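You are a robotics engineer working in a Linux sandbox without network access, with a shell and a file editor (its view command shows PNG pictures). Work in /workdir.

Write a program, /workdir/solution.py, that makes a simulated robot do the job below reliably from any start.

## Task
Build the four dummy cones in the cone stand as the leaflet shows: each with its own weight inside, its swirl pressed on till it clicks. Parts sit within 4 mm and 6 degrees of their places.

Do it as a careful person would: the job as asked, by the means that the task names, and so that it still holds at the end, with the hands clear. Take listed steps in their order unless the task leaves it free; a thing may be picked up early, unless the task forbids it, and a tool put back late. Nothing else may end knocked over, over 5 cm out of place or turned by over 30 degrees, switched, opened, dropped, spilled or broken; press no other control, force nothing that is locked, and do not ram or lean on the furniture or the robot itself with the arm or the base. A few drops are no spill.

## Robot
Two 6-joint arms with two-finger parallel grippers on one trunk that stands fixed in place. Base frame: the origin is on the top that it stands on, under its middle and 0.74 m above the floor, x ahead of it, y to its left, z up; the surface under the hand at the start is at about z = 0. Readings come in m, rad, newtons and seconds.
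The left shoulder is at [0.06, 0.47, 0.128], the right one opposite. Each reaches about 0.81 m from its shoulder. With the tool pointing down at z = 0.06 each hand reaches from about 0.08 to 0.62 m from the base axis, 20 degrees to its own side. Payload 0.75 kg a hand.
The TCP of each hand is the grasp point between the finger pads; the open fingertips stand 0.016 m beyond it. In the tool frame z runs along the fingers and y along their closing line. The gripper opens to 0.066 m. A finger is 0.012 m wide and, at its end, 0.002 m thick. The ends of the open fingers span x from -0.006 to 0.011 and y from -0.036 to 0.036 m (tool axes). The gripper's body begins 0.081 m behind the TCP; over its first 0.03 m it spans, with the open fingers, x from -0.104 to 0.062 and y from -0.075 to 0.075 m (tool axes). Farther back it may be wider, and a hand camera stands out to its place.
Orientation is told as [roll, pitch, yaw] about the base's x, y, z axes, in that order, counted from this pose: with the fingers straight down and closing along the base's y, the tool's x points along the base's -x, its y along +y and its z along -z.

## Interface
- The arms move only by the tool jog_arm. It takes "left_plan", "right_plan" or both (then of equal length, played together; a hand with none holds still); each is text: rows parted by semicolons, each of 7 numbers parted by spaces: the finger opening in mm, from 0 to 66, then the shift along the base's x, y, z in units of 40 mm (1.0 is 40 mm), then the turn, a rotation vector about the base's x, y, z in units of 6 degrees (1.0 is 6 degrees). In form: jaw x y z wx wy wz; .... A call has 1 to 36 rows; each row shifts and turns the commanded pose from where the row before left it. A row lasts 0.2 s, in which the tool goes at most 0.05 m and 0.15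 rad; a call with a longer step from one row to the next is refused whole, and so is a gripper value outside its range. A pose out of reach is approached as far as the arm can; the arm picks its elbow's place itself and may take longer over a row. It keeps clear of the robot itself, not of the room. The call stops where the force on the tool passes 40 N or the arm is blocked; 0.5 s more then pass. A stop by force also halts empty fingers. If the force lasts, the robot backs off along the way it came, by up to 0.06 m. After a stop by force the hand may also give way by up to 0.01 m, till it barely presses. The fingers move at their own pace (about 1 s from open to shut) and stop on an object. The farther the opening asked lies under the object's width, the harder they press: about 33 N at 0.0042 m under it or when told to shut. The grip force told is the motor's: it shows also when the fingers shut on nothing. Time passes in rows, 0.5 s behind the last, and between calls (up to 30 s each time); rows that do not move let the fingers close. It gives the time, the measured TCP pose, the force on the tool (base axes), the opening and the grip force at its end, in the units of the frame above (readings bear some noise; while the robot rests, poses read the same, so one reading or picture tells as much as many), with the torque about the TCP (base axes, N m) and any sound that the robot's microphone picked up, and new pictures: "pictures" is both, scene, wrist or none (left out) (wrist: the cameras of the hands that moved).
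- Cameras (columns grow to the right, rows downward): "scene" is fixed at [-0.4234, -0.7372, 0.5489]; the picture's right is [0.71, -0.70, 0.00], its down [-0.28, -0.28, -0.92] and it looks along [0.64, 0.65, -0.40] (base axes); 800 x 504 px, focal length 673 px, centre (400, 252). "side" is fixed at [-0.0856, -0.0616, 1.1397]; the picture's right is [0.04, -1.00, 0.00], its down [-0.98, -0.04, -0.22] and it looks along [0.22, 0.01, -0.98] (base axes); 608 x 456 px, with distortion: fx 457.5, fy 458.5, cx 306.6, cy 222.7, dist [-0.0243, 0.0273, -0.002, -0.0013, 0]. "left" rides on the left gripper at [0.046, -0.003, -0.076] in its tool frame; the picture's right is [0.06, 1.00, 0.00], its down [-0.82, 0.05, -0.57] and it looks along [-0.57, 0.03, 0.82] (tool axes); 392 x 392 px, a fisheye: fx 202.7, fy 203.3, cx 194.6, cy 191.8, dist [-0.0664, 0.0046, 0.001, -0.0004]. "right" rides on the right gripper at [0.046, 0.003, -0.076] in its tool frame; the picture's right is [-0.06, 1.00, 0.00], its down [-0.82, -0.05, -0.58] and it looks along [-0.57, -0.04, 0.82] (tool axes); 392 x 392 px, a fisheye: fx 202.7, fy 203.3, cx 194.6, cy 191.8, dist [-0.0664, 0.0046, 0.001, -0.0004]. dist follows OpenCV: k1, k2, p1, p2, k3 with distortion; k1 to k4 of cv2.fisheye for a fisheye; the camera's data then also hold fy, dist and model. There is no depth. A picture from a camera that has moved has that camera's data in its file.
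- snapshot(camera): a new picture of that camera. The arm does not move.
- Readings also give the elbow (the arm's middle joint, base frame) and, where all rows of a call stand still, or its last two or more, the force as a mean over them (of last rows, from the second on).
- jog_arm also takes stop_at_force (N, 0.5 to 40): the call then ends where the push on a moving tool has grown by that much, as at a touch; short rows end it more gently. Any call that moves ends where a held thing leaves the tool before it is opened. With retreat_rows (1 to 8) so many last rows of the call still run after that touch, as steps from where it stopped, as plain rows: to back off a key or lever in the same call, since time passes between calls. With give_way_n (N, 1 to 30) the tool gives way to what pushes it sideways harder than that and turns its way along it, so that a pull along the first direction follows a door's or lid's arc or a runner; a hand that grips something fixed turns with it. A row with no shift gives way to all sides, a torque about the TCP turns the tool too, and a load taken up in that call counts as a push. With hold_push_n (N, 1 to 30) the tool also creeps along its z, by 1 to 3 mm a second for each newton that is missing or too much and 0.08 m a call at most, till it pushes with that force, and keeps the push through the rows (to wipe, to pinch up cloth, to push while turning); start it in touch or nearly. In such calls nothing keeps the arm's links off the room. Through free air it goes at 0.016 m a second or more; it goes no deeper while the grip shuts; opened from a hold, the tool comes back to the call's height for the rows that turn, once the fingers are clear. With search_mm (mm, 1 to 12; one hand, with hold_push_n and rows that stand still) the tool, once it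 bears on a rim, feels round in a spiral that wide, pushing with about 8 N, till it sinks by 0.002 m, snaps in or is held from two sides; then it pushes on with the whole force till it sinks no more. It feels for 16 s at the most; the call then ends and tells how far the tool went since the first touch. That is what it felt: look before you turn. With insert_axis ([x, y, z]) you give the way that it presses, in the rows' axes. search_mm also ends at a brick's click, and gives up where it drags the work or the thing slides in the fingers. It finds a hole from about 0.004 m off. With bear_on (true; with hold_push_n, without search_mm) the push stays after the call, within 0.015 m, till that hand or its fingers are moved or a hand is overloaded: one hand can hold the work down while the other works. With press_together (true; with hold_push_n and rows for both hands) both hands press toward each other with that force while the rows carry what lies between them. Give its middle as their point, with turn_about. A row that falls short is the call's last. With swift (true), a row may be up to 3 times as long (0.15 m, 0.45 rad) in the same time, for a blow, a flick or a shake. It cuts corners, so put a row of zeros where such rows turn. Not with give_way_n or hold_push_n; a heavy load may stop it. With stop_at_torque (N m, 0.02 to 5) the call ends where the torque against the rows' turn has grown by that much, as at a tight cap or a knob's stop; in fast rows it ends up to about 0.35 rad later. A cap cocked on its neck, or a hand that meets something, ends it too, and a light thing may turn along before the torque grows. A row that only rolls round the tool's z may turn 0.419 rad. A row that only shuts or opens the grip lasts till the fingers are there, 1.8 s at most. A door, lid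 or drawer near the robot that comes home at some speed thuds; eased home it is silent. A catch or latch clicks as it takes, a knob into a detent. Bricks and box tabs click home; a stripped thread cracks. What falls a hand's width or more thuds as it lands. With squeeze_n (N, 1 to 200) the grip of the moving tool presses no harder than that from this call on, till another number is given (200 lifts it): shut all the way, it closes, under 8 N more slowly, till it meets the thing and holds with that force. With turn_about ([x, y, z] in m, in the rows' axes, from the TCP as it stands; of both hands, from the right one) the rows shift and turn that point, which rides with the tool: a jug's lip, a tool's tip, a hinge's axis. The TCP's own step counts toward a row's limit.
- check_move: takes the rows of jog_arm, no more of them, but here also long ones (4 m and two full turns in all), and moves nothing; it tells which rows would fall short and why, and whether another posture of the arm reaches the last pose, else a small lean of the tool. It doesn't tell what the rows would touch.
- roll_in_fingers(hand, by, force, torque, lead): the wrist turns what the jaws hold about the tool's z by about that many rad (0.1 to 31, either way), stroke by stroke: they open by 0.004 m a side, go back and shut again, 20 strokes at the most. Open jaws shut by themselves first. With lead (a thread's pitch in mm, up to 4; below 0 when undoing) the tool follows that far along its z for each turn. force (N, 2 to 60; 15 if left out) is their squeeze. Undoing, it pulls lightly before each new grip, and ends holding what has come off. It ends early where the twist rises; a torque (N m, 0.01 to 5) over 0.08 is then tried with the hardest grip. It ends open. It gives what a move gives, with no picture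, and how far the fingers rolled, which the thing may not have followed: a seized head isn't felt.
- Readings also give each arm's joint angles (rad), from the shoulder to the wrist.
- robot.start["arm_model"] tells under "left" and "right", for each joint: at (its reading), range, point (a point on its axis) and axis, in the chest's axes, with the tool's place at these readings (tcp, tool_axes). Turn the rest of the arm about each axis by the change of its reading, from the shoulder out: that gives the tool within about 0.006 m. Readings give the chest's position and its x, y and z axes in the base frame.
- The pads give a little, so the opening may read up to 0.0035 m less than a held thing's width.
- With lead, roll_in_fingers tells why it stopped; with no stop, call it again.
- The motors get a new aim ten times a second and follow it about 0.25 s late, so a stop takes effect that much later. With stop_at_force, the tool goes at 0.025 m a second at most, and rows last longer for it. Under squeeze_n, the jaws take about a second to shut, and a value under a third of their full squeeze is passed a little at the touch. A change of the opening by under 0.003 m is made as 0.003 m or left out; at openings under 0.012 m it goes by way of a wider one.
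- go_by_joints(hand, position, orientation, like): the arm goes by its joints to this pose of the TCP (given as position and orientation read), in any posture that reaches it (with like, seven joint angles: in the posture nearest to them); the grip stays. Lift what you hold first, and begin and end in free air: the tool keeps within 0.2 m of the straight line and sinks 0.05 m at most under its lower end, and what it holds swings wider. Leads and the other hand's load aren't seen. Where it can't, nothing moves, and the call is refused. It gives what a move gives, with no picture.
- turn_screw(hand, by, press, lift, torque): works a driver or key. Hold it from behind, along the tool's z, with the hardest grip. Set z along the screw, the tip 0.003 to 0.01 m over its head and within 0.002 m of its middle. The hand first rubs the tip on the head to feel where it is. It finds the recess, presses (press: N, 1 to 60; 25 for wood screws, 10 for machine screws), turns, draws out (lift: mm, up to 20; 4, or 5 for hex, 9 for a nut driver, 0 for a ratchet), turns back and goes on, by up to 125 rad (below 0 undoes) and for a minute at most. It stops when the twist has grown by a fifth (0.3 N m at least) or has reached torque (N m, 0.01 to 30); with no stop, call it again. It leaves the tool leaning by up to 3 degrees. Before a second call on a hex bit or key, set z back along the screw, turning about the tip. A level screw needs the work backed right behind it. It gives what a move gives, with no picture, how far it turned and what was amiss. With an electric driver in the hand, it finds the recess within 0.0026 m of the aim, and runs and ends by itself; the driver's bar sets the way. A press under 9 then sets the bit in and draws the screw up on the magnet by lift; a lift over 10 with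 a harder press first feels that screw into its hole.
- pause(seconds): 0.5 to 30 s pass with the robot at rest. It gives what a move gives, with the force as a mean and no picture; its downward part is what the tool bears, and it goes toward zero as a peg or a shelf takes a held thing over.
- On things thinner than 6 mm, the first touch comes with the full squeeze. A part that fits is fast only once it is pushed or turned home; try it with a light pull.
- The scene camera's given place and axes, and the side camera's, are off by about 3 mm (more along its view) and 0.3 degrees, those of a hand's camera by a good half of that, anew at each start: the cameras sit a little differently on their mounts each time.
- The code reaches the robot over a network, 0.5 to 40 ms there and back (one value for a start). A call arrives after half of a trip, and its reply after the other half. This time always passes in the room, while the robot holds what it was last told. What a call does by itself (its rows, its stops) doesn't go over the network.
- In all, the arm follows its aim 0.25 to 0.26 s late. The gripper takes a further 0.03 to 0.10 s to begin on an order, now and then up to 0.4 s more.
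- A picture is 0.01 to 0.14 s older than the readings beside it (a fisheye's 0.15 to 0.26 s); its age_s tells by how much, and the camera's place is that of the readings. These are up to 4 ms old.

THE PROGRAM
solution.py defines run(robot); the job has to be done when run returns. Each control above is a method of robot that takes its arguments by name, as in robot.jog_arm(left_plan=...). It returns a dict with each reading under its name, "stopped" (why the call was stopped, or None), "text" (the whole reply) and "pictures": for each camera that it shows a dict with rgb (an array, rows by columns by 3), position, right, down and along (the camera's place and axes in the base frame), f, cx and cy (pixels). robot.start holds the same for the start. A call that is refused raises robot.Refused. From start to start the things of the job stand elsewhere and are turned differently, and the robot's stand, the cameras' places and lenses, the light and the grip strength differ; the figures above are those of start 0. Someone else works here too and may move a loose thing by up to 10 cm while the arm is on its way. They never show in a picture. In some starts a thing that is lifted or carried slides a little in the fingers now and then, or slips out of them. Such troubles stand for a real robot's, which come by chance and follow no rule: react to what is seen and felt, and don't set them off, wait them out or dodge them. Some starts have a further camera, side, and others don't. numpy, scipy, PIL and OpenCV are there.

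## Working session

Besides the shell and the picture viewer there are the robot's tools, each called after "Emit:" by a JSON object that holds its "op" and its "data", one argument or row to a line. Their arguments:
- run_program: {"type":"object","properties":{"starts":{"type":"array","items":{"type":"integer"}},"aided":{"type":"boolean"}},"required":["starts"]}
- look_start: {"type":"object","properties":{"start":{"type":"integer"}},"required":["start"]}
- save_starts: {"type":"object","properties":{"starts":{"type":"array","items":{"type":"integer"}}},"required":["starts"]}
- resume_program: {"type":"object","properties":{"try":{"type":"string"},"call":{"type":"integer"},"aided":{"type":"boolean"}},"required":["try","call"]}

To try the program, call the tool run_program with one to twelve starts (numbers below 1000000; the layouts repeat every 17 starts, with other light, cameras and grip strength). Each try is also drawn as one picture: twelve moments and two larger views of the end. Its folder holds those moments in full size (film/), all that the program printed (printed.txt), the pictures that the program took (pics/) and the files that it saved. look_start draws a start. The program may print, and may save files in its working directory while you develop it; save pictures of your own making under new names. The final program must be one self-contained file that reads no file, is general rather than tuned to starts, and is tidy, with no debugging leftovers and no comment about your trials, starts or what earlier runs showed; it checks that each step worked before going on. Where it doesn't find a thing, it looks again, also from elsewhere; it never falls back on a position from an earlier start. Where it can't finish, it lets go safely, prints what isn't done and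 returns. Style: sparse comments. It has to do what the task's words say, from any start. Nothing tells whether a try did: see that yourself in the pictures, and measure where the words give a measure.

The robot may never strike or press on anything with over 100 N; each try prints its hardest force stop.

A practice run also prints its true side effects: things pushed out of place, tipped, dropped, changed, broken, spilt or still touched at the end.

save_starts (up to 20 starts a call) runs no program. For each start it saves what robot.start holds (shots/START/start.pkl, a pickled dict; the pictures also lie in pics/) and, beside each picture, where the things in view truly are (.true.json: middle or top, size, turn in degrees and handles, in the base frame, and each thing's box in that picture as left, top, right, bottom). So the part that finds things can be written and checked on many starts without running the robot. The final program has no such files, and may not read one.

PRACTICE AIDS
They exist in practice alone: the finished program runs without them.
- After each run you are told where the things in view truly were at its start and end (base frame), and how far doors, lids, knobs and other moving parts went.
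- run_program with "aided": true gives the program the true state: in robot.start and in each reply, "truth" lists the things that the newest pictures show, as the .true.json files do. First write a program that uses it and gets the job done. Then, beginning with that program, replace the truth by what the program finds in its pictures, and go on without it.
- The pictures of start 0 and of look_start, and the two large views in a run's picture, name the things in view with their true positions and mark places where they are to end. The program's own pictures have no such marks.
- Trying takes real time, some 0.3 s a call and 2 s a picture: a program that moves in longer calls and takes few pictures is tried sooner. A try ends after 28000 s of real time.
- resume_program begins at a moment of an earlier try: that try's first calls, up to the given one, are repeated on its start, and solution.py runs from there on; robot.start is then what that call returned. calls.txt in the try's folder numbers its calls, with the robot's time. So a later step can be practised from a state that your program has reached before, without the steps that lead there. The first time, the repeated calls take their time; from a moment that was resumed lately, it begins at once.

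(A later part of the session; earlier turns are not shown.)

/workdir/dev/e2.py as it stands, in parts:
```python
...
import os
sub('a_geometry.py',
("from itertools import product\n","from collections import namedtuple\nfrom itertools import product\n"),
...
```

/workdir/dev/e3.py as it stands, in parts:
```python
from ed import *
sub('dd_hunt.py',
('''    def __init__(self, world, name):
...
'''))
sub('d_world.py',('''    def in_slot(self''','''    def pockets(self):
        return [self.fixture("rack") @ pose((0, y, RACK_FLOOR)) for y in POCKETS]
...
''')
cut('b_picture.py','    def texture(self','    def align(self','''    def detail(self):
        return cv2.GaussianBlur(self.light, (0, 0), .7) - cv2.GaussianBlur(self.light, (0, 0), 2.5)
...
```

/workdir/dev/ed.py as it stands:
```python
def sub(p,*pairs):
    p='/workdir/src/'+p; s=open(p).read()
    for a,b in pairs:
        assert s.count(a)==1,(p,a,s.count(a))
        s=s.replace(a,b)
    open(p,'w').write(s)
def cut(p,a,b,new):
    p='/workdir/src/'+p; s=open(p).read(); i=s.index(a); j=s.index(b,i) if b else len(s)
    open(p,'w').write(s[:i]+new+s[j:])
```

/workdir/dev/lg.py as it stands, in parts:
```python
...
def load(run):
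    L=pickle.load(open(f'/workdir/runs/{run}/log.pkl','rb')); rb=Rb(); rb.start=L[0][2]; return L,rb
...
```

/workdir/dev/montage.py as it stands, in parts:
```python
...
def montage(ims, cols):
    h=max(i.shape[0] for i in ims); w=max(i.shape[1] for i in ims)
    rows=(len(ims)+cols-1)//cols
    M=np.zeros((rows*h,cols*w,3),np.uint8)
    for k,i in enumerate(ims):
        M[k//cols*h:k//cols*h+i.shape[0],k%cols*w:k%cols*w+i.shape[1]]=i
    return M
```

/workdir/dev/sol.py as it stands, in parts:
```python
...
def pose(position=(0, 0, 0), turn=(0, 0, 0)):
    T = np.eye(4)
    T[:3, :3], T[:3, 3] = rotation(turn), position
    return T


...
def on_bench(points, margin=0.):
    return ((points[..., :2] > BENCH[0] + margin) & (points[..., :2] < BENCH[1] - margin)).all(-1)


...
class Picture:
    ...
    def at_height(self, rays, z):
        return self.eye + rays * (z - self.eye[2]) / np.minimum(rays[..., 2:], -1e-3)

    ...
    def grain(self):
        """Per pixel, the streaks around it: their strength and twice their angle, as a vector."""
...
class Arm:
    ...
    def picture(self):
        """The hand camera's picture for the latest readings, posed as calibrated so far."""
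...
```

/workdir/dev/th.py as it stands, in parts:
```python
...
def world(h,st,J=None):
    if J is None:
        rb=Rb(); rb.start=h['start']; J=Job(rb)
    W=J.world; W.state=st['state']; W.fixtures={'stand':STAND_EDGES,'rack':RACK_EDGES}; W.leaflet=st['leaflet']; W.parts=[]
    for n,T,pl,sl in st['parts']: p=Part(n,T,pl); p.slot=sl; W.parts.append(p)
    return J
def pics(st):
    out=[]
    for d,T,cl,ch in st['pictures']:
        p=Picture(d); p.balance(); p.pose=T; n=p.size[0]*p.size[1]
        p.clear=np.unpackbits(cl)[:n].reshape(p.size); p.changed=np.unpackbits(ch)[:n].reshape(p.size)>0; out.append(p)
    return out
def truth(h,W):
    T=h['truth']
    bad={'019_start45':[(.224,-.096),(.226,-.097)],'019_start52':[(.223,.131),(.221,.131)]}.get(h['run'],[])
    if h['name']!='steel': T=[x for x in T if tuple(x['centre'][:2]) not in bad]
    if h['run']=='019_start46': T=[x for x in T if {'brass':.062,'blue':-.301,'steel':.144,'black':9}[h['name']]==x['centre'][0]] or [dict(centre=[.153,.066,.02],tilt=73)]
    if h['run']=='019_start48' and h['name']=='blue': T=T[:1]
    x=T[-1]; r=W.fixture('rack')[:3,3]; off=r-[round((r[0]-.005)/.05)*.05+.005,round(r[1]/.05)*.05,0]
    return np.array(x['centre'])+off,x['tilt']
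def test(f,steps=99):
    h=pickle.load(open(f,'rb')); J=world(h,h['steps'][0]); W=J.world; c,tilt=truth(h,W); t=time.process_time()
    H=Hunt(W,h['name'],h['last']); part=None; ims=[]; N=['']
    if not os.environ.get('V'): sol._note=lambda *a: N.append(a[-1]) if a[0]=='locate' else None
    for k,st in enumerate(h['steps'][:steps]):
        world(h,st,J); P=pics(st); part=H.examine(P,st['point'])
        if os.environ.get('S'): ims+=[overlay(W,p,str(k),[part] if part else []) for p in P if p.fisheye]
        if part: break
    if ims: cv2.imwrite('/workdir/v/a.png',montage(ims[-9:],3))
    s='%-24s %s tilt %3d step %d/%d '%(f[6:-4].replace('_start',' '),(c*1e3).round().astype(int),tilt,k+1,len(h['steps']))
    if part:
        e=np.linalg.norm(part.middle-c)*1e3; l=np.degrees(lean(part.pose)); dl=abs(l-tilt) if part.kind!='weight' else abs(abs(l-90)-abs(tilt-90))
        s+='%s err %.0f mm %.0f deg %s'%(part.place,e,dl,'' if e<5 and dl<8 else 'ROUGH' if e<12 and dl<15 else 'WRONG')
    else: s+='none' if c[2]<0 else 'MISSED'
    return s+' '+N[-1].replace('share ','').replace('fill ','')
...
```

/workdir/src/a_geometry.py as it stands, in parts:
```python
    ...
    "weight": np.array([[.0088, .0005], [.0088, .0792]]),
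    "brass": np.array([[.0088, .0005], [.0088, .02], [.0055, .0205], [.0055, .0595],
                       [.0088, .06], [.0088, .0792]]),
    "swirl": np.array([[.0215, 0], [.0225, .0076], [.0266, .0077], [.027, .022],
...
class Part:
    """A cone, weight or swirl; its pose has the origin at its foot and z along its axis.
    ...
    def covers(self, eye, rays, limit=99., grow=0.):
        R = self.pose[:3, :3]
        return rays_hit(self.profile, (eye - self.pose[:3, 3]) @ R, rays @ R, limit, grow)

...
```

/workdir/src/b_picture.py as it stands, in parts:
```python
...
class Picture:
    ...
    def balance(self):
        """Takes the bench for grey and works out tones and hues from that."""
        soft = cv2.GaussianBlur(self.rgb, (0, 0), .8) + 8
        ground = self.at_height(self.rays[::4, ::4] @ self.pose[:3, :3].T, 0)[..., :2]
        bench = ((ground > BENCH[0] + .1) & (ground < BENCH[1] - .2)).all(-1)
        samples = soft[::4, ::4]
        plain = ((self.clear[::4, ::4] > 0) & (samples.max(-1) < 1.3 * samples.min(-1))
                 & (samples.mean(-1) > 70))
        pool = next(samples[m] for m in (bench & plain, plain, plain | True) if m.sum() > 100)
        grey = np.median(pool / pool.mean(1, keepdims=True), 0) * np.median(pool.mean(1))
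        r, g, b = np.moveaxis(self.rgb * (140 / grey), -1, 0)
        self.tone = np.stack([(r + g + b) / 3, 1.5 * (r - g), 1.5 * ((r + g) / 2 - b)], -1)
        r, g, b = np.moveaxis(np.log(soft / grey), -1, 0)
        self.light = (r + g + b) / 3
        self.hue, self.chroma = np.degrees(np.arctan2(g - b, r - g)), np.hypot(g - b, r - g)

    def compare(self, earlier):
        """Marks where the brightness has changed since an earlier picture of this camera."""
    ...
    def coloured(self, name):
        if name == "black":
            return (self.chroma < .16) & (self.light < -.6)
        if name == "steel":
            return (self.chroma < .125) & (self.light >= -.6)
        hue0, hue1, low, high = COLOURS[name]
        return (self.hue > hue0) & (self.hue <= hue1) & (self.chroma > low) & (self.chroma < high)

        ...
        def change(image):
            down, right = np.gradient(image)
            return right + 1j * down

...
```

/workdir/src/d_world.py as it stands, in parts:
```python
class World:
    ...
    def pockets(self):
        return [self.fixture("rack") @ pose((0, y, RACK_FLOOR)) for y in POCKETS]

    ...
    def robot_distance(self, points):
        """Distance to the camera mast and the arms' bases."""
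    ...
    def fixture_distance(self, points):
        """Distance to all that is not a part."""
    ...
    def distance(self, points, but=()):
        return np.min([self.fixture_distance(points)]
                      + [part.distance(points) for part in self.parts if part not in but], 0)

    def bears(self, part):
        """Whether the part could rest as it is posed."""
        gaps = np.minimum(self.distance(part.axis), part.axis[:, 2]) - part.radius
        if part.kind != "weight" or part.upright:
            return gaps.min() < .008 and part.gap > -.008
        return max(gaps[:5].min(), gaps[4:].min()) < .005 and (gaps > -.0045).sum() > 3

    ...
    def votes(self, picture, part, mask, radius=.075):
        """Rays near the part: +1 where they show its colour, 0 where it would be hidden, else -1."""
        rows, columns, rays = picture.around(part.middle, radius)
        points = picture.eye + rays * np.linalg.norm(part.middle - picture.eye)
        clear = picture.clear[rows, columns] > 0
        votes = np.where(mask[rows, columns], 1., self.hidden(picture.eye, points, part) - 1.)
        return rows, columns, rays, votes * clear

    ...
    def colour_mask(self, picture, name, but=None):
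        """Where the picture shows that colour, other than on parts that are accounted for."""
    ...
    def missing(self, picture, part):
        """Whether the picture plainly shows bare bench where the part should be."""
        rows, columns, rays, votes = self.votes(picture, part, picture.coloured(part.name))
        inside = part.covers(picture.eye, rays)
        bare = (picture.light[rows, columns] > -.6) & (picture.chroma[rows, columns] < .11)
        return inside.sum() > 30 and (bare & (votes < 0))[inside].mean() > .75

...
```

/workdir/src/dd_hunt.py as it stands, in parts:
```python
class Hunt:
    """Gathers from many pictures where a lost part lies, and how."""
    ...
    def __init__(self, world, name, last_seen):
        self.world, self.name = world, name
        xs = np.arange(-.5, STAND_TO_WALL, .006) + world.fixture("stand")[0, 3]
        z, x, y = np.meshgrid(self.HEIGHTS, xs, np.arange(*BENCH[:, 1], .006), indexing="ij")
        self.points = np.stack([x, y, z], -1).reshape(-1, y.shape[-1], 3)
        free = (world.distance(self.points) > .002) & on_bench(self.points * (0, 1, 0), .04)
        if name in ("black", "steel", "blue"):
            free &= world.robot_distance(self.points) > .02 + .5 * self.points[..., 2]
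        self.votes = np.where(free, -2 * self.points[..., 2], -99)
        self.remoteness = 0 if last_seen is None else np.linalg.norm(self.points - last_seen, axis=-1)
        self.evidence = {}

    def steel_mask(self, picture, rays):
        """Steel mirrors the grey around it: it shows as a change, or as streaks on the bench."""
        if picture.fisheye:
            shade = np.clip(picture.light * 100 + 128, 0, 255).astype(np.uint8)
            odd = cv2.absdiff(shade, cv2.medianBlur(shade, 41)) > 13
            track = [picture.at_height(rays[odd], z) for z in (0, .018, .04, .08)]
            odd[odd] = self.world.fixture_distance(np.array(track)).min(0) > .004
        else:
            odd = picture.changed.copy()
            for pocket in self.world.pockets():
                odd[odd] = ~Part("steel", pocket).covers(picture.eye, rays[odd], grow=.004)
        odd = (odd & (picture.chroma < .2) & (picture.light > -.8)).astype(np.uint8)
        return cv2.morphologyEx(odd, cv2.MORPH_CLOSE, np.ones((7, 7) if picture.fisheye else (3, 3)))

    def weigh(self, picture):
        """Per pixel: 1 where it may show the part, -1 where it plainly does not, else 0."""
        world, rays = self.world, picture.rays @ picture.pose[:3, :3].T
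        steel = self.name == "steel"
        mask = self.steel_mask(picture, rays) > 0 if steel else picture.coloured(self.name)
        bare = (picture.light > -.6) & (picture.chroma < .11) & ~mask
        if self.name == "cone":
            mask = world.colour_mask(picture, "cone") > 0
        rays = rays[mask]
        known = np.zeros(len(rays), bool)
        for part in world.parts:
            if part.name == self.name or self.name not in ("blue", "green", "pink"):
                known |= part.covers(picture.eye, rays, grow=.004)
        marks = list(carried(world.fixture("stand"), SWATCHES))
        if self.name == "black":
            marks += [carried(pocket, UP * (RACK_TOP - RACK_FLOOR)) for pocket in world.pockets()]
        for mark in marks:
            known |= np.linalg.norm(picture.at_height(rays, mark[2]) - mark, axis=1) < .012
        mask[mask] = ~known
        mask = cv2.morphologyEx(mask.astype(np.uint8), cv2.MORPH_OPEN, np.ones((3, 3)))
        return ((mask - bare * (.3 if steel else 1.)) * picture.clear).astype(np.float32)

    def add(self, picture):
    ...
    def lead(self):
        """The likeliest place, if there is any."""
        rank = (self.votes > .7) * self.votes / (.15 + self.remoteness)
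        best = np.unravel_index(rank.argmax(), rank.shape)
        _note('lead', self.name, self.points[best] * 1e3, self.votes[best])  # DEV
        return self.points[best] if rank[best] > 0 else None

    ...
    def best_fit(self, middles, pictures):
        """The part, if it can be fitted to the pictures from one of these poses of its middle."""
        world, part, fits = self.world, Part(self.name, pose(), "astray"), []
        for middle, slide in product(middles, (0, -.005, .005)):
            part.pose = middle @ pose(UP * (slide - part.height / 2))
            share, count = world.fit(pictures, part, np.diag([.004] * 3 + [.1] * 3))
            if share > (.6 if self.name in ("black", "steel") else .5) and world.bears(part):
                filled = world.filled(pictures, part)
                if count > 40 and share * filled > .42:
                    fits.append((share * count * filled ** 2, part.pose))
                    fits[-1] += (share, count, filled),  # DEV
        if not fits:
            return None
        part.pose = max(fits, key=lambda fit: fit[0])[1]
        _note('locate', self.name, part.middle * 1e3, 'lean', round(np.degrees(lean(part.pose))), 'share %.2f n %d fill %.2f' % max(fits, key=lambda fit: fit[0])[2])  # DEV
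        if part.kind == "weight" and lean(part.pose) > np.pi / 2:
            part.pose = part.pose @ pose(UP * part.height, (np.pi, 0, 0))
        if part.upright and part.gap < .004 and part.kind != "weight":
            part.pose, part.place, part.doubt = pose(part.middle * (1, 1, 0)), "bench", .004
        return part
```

View /workdir/v/a.png

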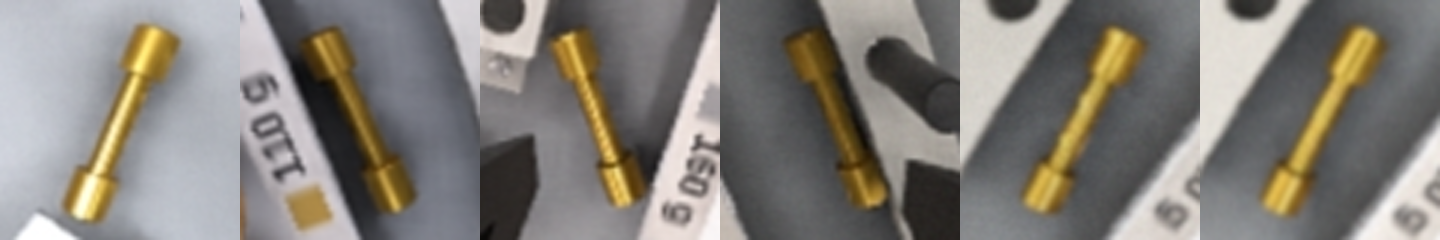

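```bash
cd /workdir/dev; export OMP_NUM_THREADS=1; sed -i 's/montage(ims\[-9:\],3)/montage(ims[-int(os.environ["S"]):],3)/' th.py; S=3 python3 th.py 50_141; cp ../v/a.png ../v/b.png;  S=3 python3 th.py 48_235; python3 -c "
import cv2,numpy as np
cv2.imwrite('../v/a.png',np.vstack([cv2.imread('../v/b.png'),cv2.imread('../v/a.png')]))"
```

```text
019 50_141_steel         [-219 -158 -731] tilt  90 step 8/26 astray err 895 mm 0 deg WRONG 0.60 n 74 1.00
019 48_235_steel         [14 75  9] tilt  90 step 12/26 astray err 275 mm 1 deg WRONG 0.62 n 57 1.00
```

View /workdir/v/a.png

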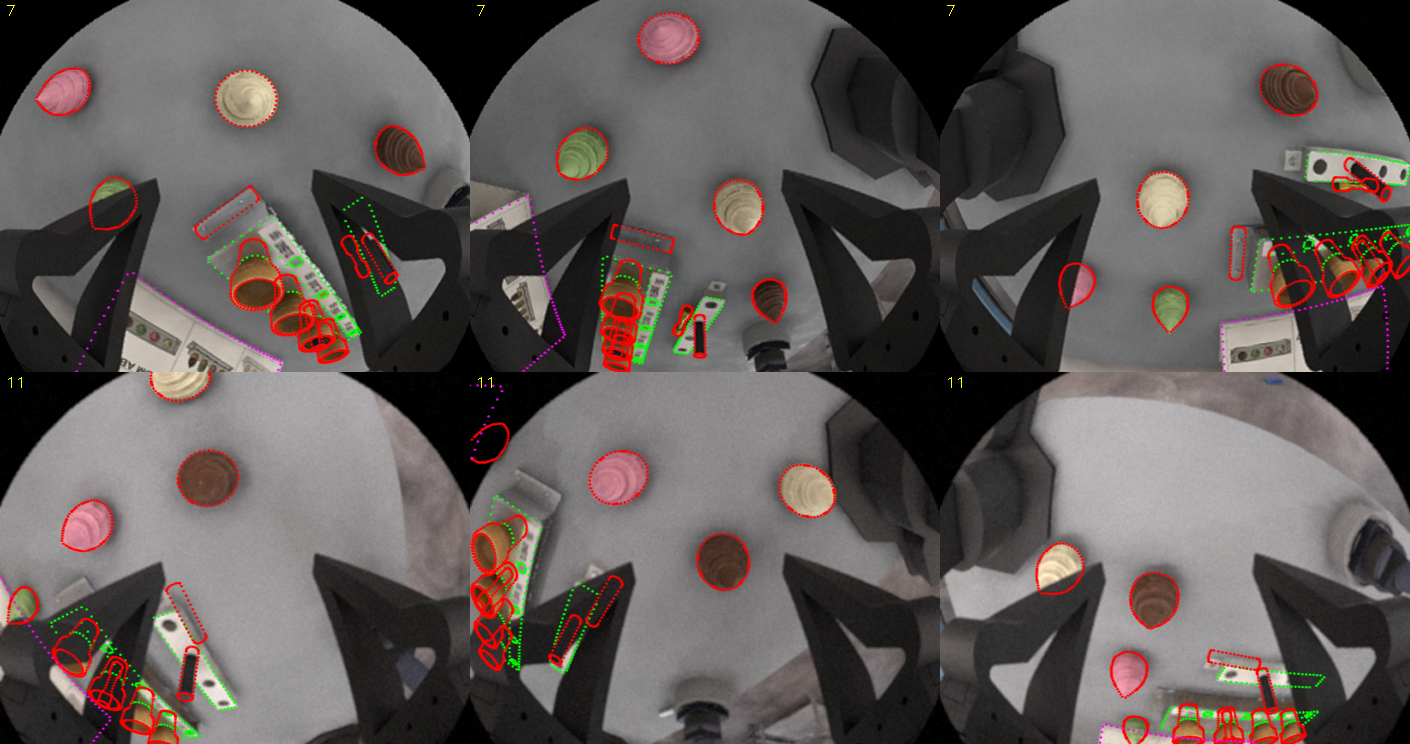

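```bash
cd /workdir/dev; cat > e4.py <<'E'
from ed import *
sub('a_geometry.py',('''[[.0088, .0005], [.0088, .02], [.0055, .0205], [.0055, .0595],
                       [.0088, .06], [.0088, .0792]]''','''[[.0088, .0005], [.0088, .018], [.005, .0185], [.005, .0612],
                       [.0088, .0617], [.0088, .0792]]'''))
sub('d_world.py',('(gaps > -.0045).sum() > 3','(gaps > -.0035).sum() > 3'))
cut('dd_hunt.py','    def steel_mask(','    def weigh(','''    def steel_mask(self, picture, rays):
        """Steel mirrors the grey around it: it shows as a change, or as streaks on the bench."""
        if picture.fisheye:
            odd = np.linalg.norm(picture.grain(), axis=-1) > .5
            odd &= cv2.erode(picture.clear * (picture.light > -.8), np.ones((7, 7))) > 0
            track = [picture.at_height(rays[odd], z) for z in (0, .018, .04, .08)]
            odd[odd] = self.world.fixture_distance(np.array(track)).min(0) > .009
        else:
            odd = cv2.morphologyEx(np.uint8(picture.changed), cv2.MORPH_CLOSE, np.ones((3, 3))) > 0
            for pocket in self.world.pockets():
                odd[odd] = ~Part("steel", pocket).covers(picture.eye, rays[odd], grow=.004)
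        return odd & (picture.chroma < .2) & (picture.light > -.8)

''')
sub('dd_hunt.py',('self.steel_mask(picture, rays) > 0 if','self.steel_mask(picture, rays) if'),
('world.robot_distance(self.points) > .02 + .5 * self.points[..., 2]','world.robot_distance(self.points) > .005 + self.points[..., 2]'),
('(.6 if self.name in','(.62 if self.name in'))
E
python3 e4.py; bash build.sh final; cd /workdir/dev; cat > t23.py <<'E'
from th import *
def one(key):
    h=pickle.load(open(glob.glob('hunts/*%s*'%key)[0],'rb')); J=world(h,h['steps'][0]); W=J.world; c,tilt=truth(h,W); H=Hunt(W,h['name'],h['last']); s=f'{key} {c*1e3}:'; ims=[]
    near=np.linalg.norm(H.points-c,axis=-1)<.03
    for k,st in enumerate(h['steps']):
        world(h,st,J)
        for p in pics(st):
            H.add(p)
        l=H.lead(); s+=' | %d t%.1f %s'%(k,H.votes[near].max(initial=-9),'' if l is None else '%s %.1f'%((l*1e3).astype(int),H.votes[(H.points==l).all(-1)][0]))
        if l is not None and np.linalg.norm(l-c)>.06: H.votes[np.linalg.norm(H.points-l,axis=-1)<.03]-=3
    return s
from multiprocessing import Pool
for s in Pool(2).imap(one,sys.argv[1:]): print(' '.join(s.split()))
E
OMP_NUM_THREADS=1 python3 t23.py 48_235 50_141 49_186 46_139 52_211 46_210 48_165
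```

```text
48_235 [13.7 75. 9. ]: | 0 t-0.0 [ 106 -131 100] 1.6 | 1 t-0.0 [ 292 -197 9] 2.7 | 2 t-0.0 [ 76 -155 85] 4.3 | 3 t0.6 [ 40 -191 66] 3.1 | 4 t1.7 [ 604 -299 50] 5.2 | 5 t1.7 [ 574 -269 66] 6.1 | 6 t1.7 [ 286 -197 9] 4.5 | 7 t3.2 [ 634 -323 36] 7.2 | 8 t3.9 [ 604 -299 50] 6.1 | 9 t3.8 [ -55 -179 9] 5.8 | 10 t6.3 [34 78 22] 6.3 | 11 t7.2 [34 78 22] 7.2 | 12 t7.2 [34 78 22] 7.2 | 13 t7.2 [34 78 22] 7.2 | 14 t7.2 [34 78 22] 7.2 | 15 t7.1 [34 78 22] 7.1 | 16 t6.8 [34 78 22] 6.8 | 17 t6.8 [34 78 22] 6.8 | 18 t6.8 [34 78 22] 6.8 | 19 t6.8 [34 78 22] 6.8 | 20 t6.8 [34 78 22] 6.8 | 21 t6.8 [34 78 22] 6.8 | 22 t6.5 [34 78 22] 6.5 | 23 t6.2 [34 78 22] 6.2 | 24 t6.2 [34 78 22] 6.2 | 25 t6.2 [34 78 22] 6.2
50_141 [-218.8 -158.4 -731. ]: | 0 t-9.0 [ 198 -233 9] 1.7 | 1 t-9.0 [ 516 -209 50] 1.8 | 2 t-9.0 [-143 -227 22] 2.7 | 3 t-9.0 [258 282 118] 1.8 | 4 t-9.0 [456 210 66] 2.7 | 5 t-9.0 [486 234 50] 4.1 | 6 t-9.0 [510 252 36] 3.7 | 7 t-9.0 [-53 168 66] 2.8 | 8 t-9.0 [-83 210 50] 3.6 | 9 t-9.0 [ 198 -233 9] 4.5 | 10 t-9.0 [468 216 66] 4.9 | 11 t-9.0 [486 234 50] 6.0 | 12 t-9.0 [ 168 -233 9] 4.0 | 13 t-9.0 [-137 240 22] 4.9 | 14 t-9.0 [468 216 66] 4.3 | 15 t-9.0 [ 198 -233 9] 3.6 | 16 t-9.0 [-107 222 36] 4.8 | 17 t-9.0 [-161 258 9] 5.0 | 18 t-9.0 [-53 198 66] 3.7 | 19 t-9.0 [ 300 -383 9] 4.0 | 20 t-9.0 [-149 102 100] 2.8 | 21 t-9.0 [-107 330 36] 3.2 | 22 t-9.0 [-131 276 22] 3.1 | 23 t-9.0 [-89 552 36] 3.7 | 24 t-9.0 [-119 486 50] 3.3 | 25 t-9.0 [-197 132 100] 2.5
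49_186 [ 401.8 -121.3 9. ]: | 0 t1.9 [ 404 -155 36] 1.9 | 1 t2.9 [ 404 -155 36] 2.9 | 2 t3.9 [ 404 -149 36] 3.9 | 3 t4.2 [ 404 -149 36] 3.9 | 4 t6.3 [ 404 -137 22] 6.1
46_139 [150.9 118. 9. ]: | 0 t2.3 [154 102 9] 2.3 | 1 t4.4 [154 102 9] 4.4 | 2 t7.0 [154 96 9] 7.0
52_211 [317.7 61.2 9. ]: | 0 t3.0 [328 42 22] 3.0 | 1 t4.2 [328 30 9] 4.6 | 2 t7.2 [328 42 22] 7.2 | 3 t8.0 [328 30 9] 8.5 | 4 t8.5 [328 30 9] 9.3 | 5 t8.9 [328 30 9] 10.1 | 6 t9.9 [328 30 9] 11.8 | 7 t12.8 [328 30 9] 14.8 | 8 t14.5 [328 30 9] 16.7 | 9 t17.4 [328 30 9] 19.4
46_210 [-294.1 33. -731. ]: | 0 t-9.0 | 1 t-9.0 | 2 t-9.0 [ 148 -588 36] 1.0 | 3 t-9.0 [ 148 -618 22] 0.9 | 4 t-9.0 | 5 t-9.0 | 6 t-9.0 | 7 t-9.0 | 8 t-9.0 | 9 t-9.0 | 10 t-9.0 | 11 t-9.0 | 12 t-9.0 | 13 t-9.0 | 14 t-9.0 | 15 t-9.0 | 16 t-9.0 | 17 t-9.0 | 18 t-9.0 | 19 t-9.0
48_165 [-522.3 42. -731. ]: | 0 t-9.0 | 1 t-9.0 | 2 t-9.0 | 3 t-9.0 | 4 t-9.0 | 5 t-9.0 | 6 t-9.0 | 7 t-9.0 | 8 t-9.0 | 9 t-9.0 | 10 t-9.0 | 11 t-9.0 | 12 t-9.0 | 13 t-9.0 | 14 t-9.0 | 15 t-9.0 | 16 t-9.0 | 17 t-9.0
```

```bash
cd /workdir/dev; export OMP_NUM_THREADS=1; cat > tv.py <<'E'
from th import *
ims=[]
for key in sys.argv[1:]:
    key,k,j=key.split(':')
    h=pickle.load(open(glob.glob('hunts/*%s*'%key)[0],'rb')); st=h['steps'][int(k)]; J=world(h,st); W=J.world; H=Hunt(W,h['name'],None)
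    p=pics(st)[int(j)]; im=p.rgb[...,::-1].copy(); e=H.weigh(p)
    im[e>0]=(0,0,255); im[e==0]=im[e==0]*.6+(0,80,0); ims.append(cv2.resize(im.astype(np.uint8),(392,392)))
cv2.imwrite('/workdir/v/a.png',montage(ims,4))
E
python3 tv.py 48_235:0:2 48_235:2:0 48_235:4:0 48_235:4:2 48_235:10:2 50_141:1:0 50_141:4:1 50_141:7:1
```

```text
(no output)
```

View /workdir/v/a.png

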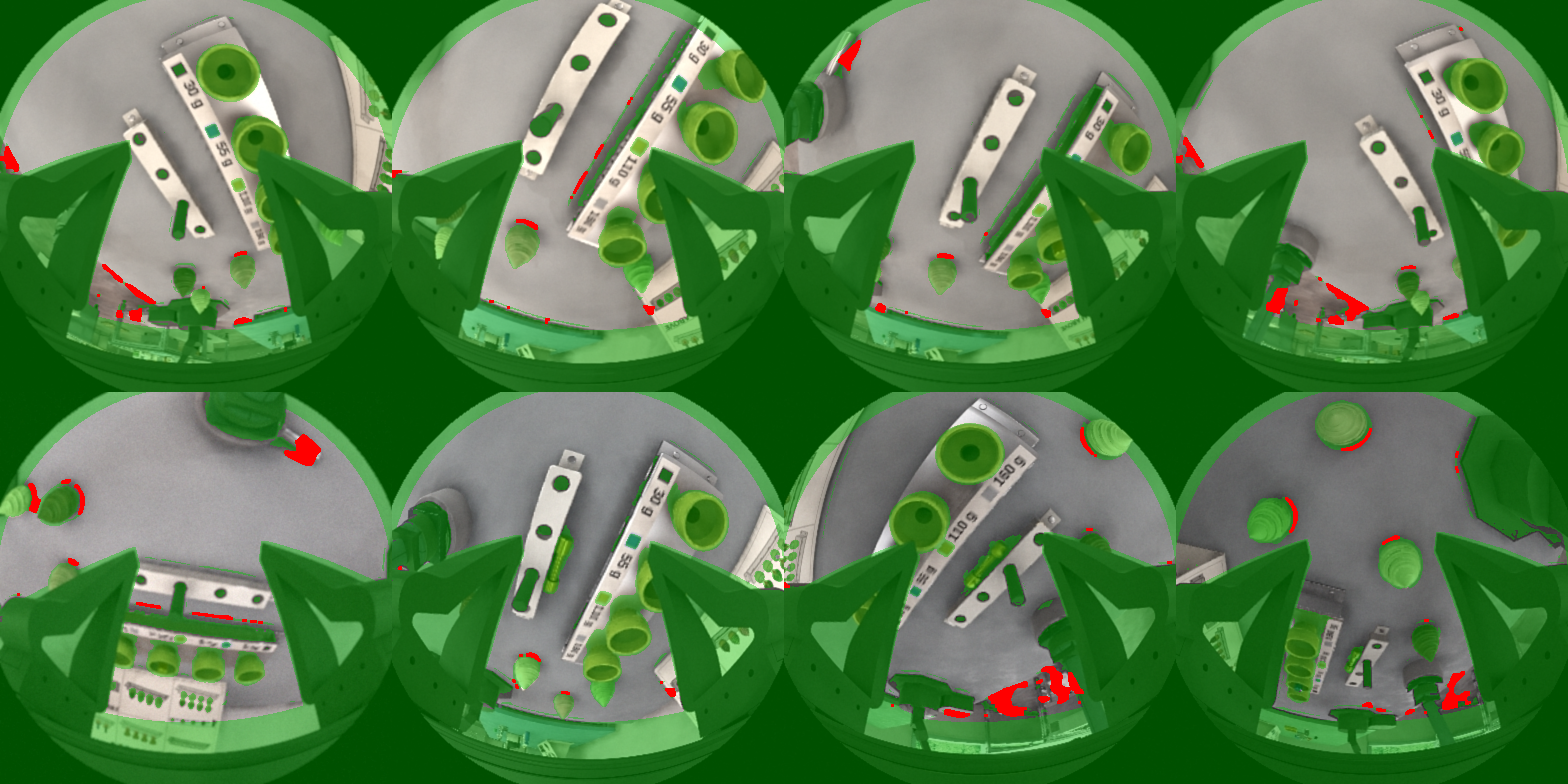

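```bash
cd /workdir/dev; cat > e4.py <<'E'
from ed import *
cut('dd_hunt.py','    def steel_mask(','        rays = rays[mask]','''    def steel_signs(self, picture, rays):
        """Steel mirrors the grey around it: it shows as streaks on the bench, or as a change."""
        if picture.fisheye:
            grain = np.linalg.norm(picture.grain(), axis=-1)
            odd, bare = (grain > .5) & (rays[..., 2] < -.35), grain < .2
            odd &= cv2.erode(picture.clear * (picture.light > -.8), np.ones((7, 7))) > 0
            track = np.array([picture.at_height(rays[odd], z) for z in (0, .018, .04, .08)])
            odd[odd] = (self.world.distance(track).min(0) > .011) & on_bench(track[0])
        else:
            odd = cv2.morphologyEx(np.uint8(picture.changed), cv2.MORPH_CLOSE, np.ones((3, 3))) > 0
            bare = .3 * (picture.bare & ~odd)
            for pocket in self.world.pockets():
                odd[odd] = ~Part("steel", pocket).covers(picture.eye, rays[odd], grow=.004)
        return odd & (picture.chroma < .2) & (picture.light > -.8), bare

    def weigh(self, picture):
        """Per pixel: 1 where it may show the part, -1 where it plainly does not, else 0."""
        world, rays = self.world, picture.rays @ picture.pose[:3, :3].T
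        mask = picture.coloured(self.name)
        bare = picture.bare & ~mask
        if self.name == "steel":
            mask, bare = self.steel_signs(picture, rays)
        elif self.name == "cone":
            mask = world.colour_mask(picture, "cone") > 0
''')
sub('dd_hunt.py',('((mask - bare * (.3 if steel else 1.)) * picture.clear).astype(np.float32)','(mask - np.float32(bare)) * picture.clear'))
sub('b_picture.py',('''np.hypot(g - b, r - g)
''','''np.hypot(g - b, r - g)
        self.bare = (self.light > -.6) & (self.chroma < .11)
'''))
sub('d_world.py',('''        bare = (picture.light[rows, columns] > -.6) & (picture.chroma[rows, columns] < .11)
        return inside.sum() > 30 and (bare & (votes < 0))[inside].mean() > .75''','''        bare = picture.bare[rows, columns] & (votes < 0)
        return inside.sum() > 30 and bare[inside].mean() > .75'''))
E
python3 e4.py; bash build.sh final; cd /workdir/dev; OMP_NUM_THREADS=1 python3 t23.py 48_235 50_141 49_186 46_139 | cut -c1-900
```

```text
48_235 [13.7 75. 9. ]: | 0 t-0.0 [ 106 -131 100] 1.7 | 1 t-0.0 [ 82 -155 85] 1.7 | 2 t-0.0 [ 16 -209 50] 3.3 | 3 t0.6 [ 52 -179 66] 2.4 | 4 t1.5 [ 16 -119 50] 2.6 | 5 t1.5 [ 130 -125 118] 2.6 | 6 t1.5 [ -7 -131 36] 4.3 | 7 t3.2 [ -31 -149 22] 5.2 | 8 t3.4 [ -55 -173 9] 5.9 | 9 t3.4 [34 78 9] 3.4 | 10 t6.2 [34 84 9] 6.2 | 11 t6.7 [40 78 22] 6.6 | 12 t6.7 [40 78 22] 6.6 | 13 t6.7 [40 78 22] 6.6 | 14 t6.7 [40 78 22] 6.6 | 15 t6.7 [40 78 22] 6.6 | 16 t6.7 [34 84 9] 6.7 | 17 t6.7 [34 84 9] 6.7 | 18 t6.7 [34 84 9] 6.7 | 19 t6.7 [34 84 9] 6.7 | 20 t6.7 [34 84 9] 6.7 | 21 t6.7 [34 84 9] 6.7 | 22 t6.7 [34 84 9] 6.7 | 23 t6.9 [34 84 9] 6.9 | 24 t6.9 [34 84 9] 6.9 | 25 t6.9 [34 84 9] 6.9
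50_141 [-218.8 -158.4 -731. ]: | 0 t-9.0 [510 252 36] 1.0 | 1 t-9.0 [390 -89 118] 0.8 | 2 t-9.0 [ 522 -209 50] 1.3 | 3 t-9.0 [258 30 50] 1.8 | 4 t-9.0 [456 210 66] 3.0 | 5 t-9.0 [486 234 50] 4.0 | 6 t-9.0 [258 108 50] 1.4 | 7 t-9.0 [528 276 22] 2.6 | 8 t-9.0 [462 216 66] 3.0 | 9 t-9.0 [486 234 50] 2.9 | 10 t-9.0 [558 276 22] 2.8 | 11 t-9.0 [444 186 85] 2.1 | 12 t-9.0 [462 216 66] 2.0 | 13 t-9.0 [588 294 9] 2.4 | 14 t-9.0 [486 234 50] 1.8 | 15 t-9.0 [258 420 85] 1.9 | 16 t-9.0 [510 252 36] 1.8 | 17 t-9.0 [438 174 9] 1.5 | 18 t-9.0 [432 162 100] 1.3 | 19 t-9.0 [444 150 36] 1.2 | 20 t-9.0 [ 486 -185 66] 1.1 | 21 t-9.0 [288 486 66] 1.4 | 22 t-9.0 [270 450 85] 1.3 | 23 t-9.0 [504 222 118] 0.7 | 24 t-9.0 [ 288 -383 9] 0.7 | 25 t-9.0 [ 210 -618 100] 0.8
49_186 [ 401.8 -121.3 9. ]: | 0 t2.0 [ 404 -149 36] 1.9 | 1 t3.0 [ 404 -155 36] 2.8 | 2 t4.0 [ 410 -149 22] 3.8 | 3 t4.5 [ 410 -119 9] 4.5 | 4 t6.5 [ 410 -149 22] 6.2
46_139 [150.9 118. 9. ]: | 0 t2.5 [154 102 9] 2.5 | 1 t4.8 [154 102 9] 4.8 | 2 t7.6 [154 102 9] 7.6
```

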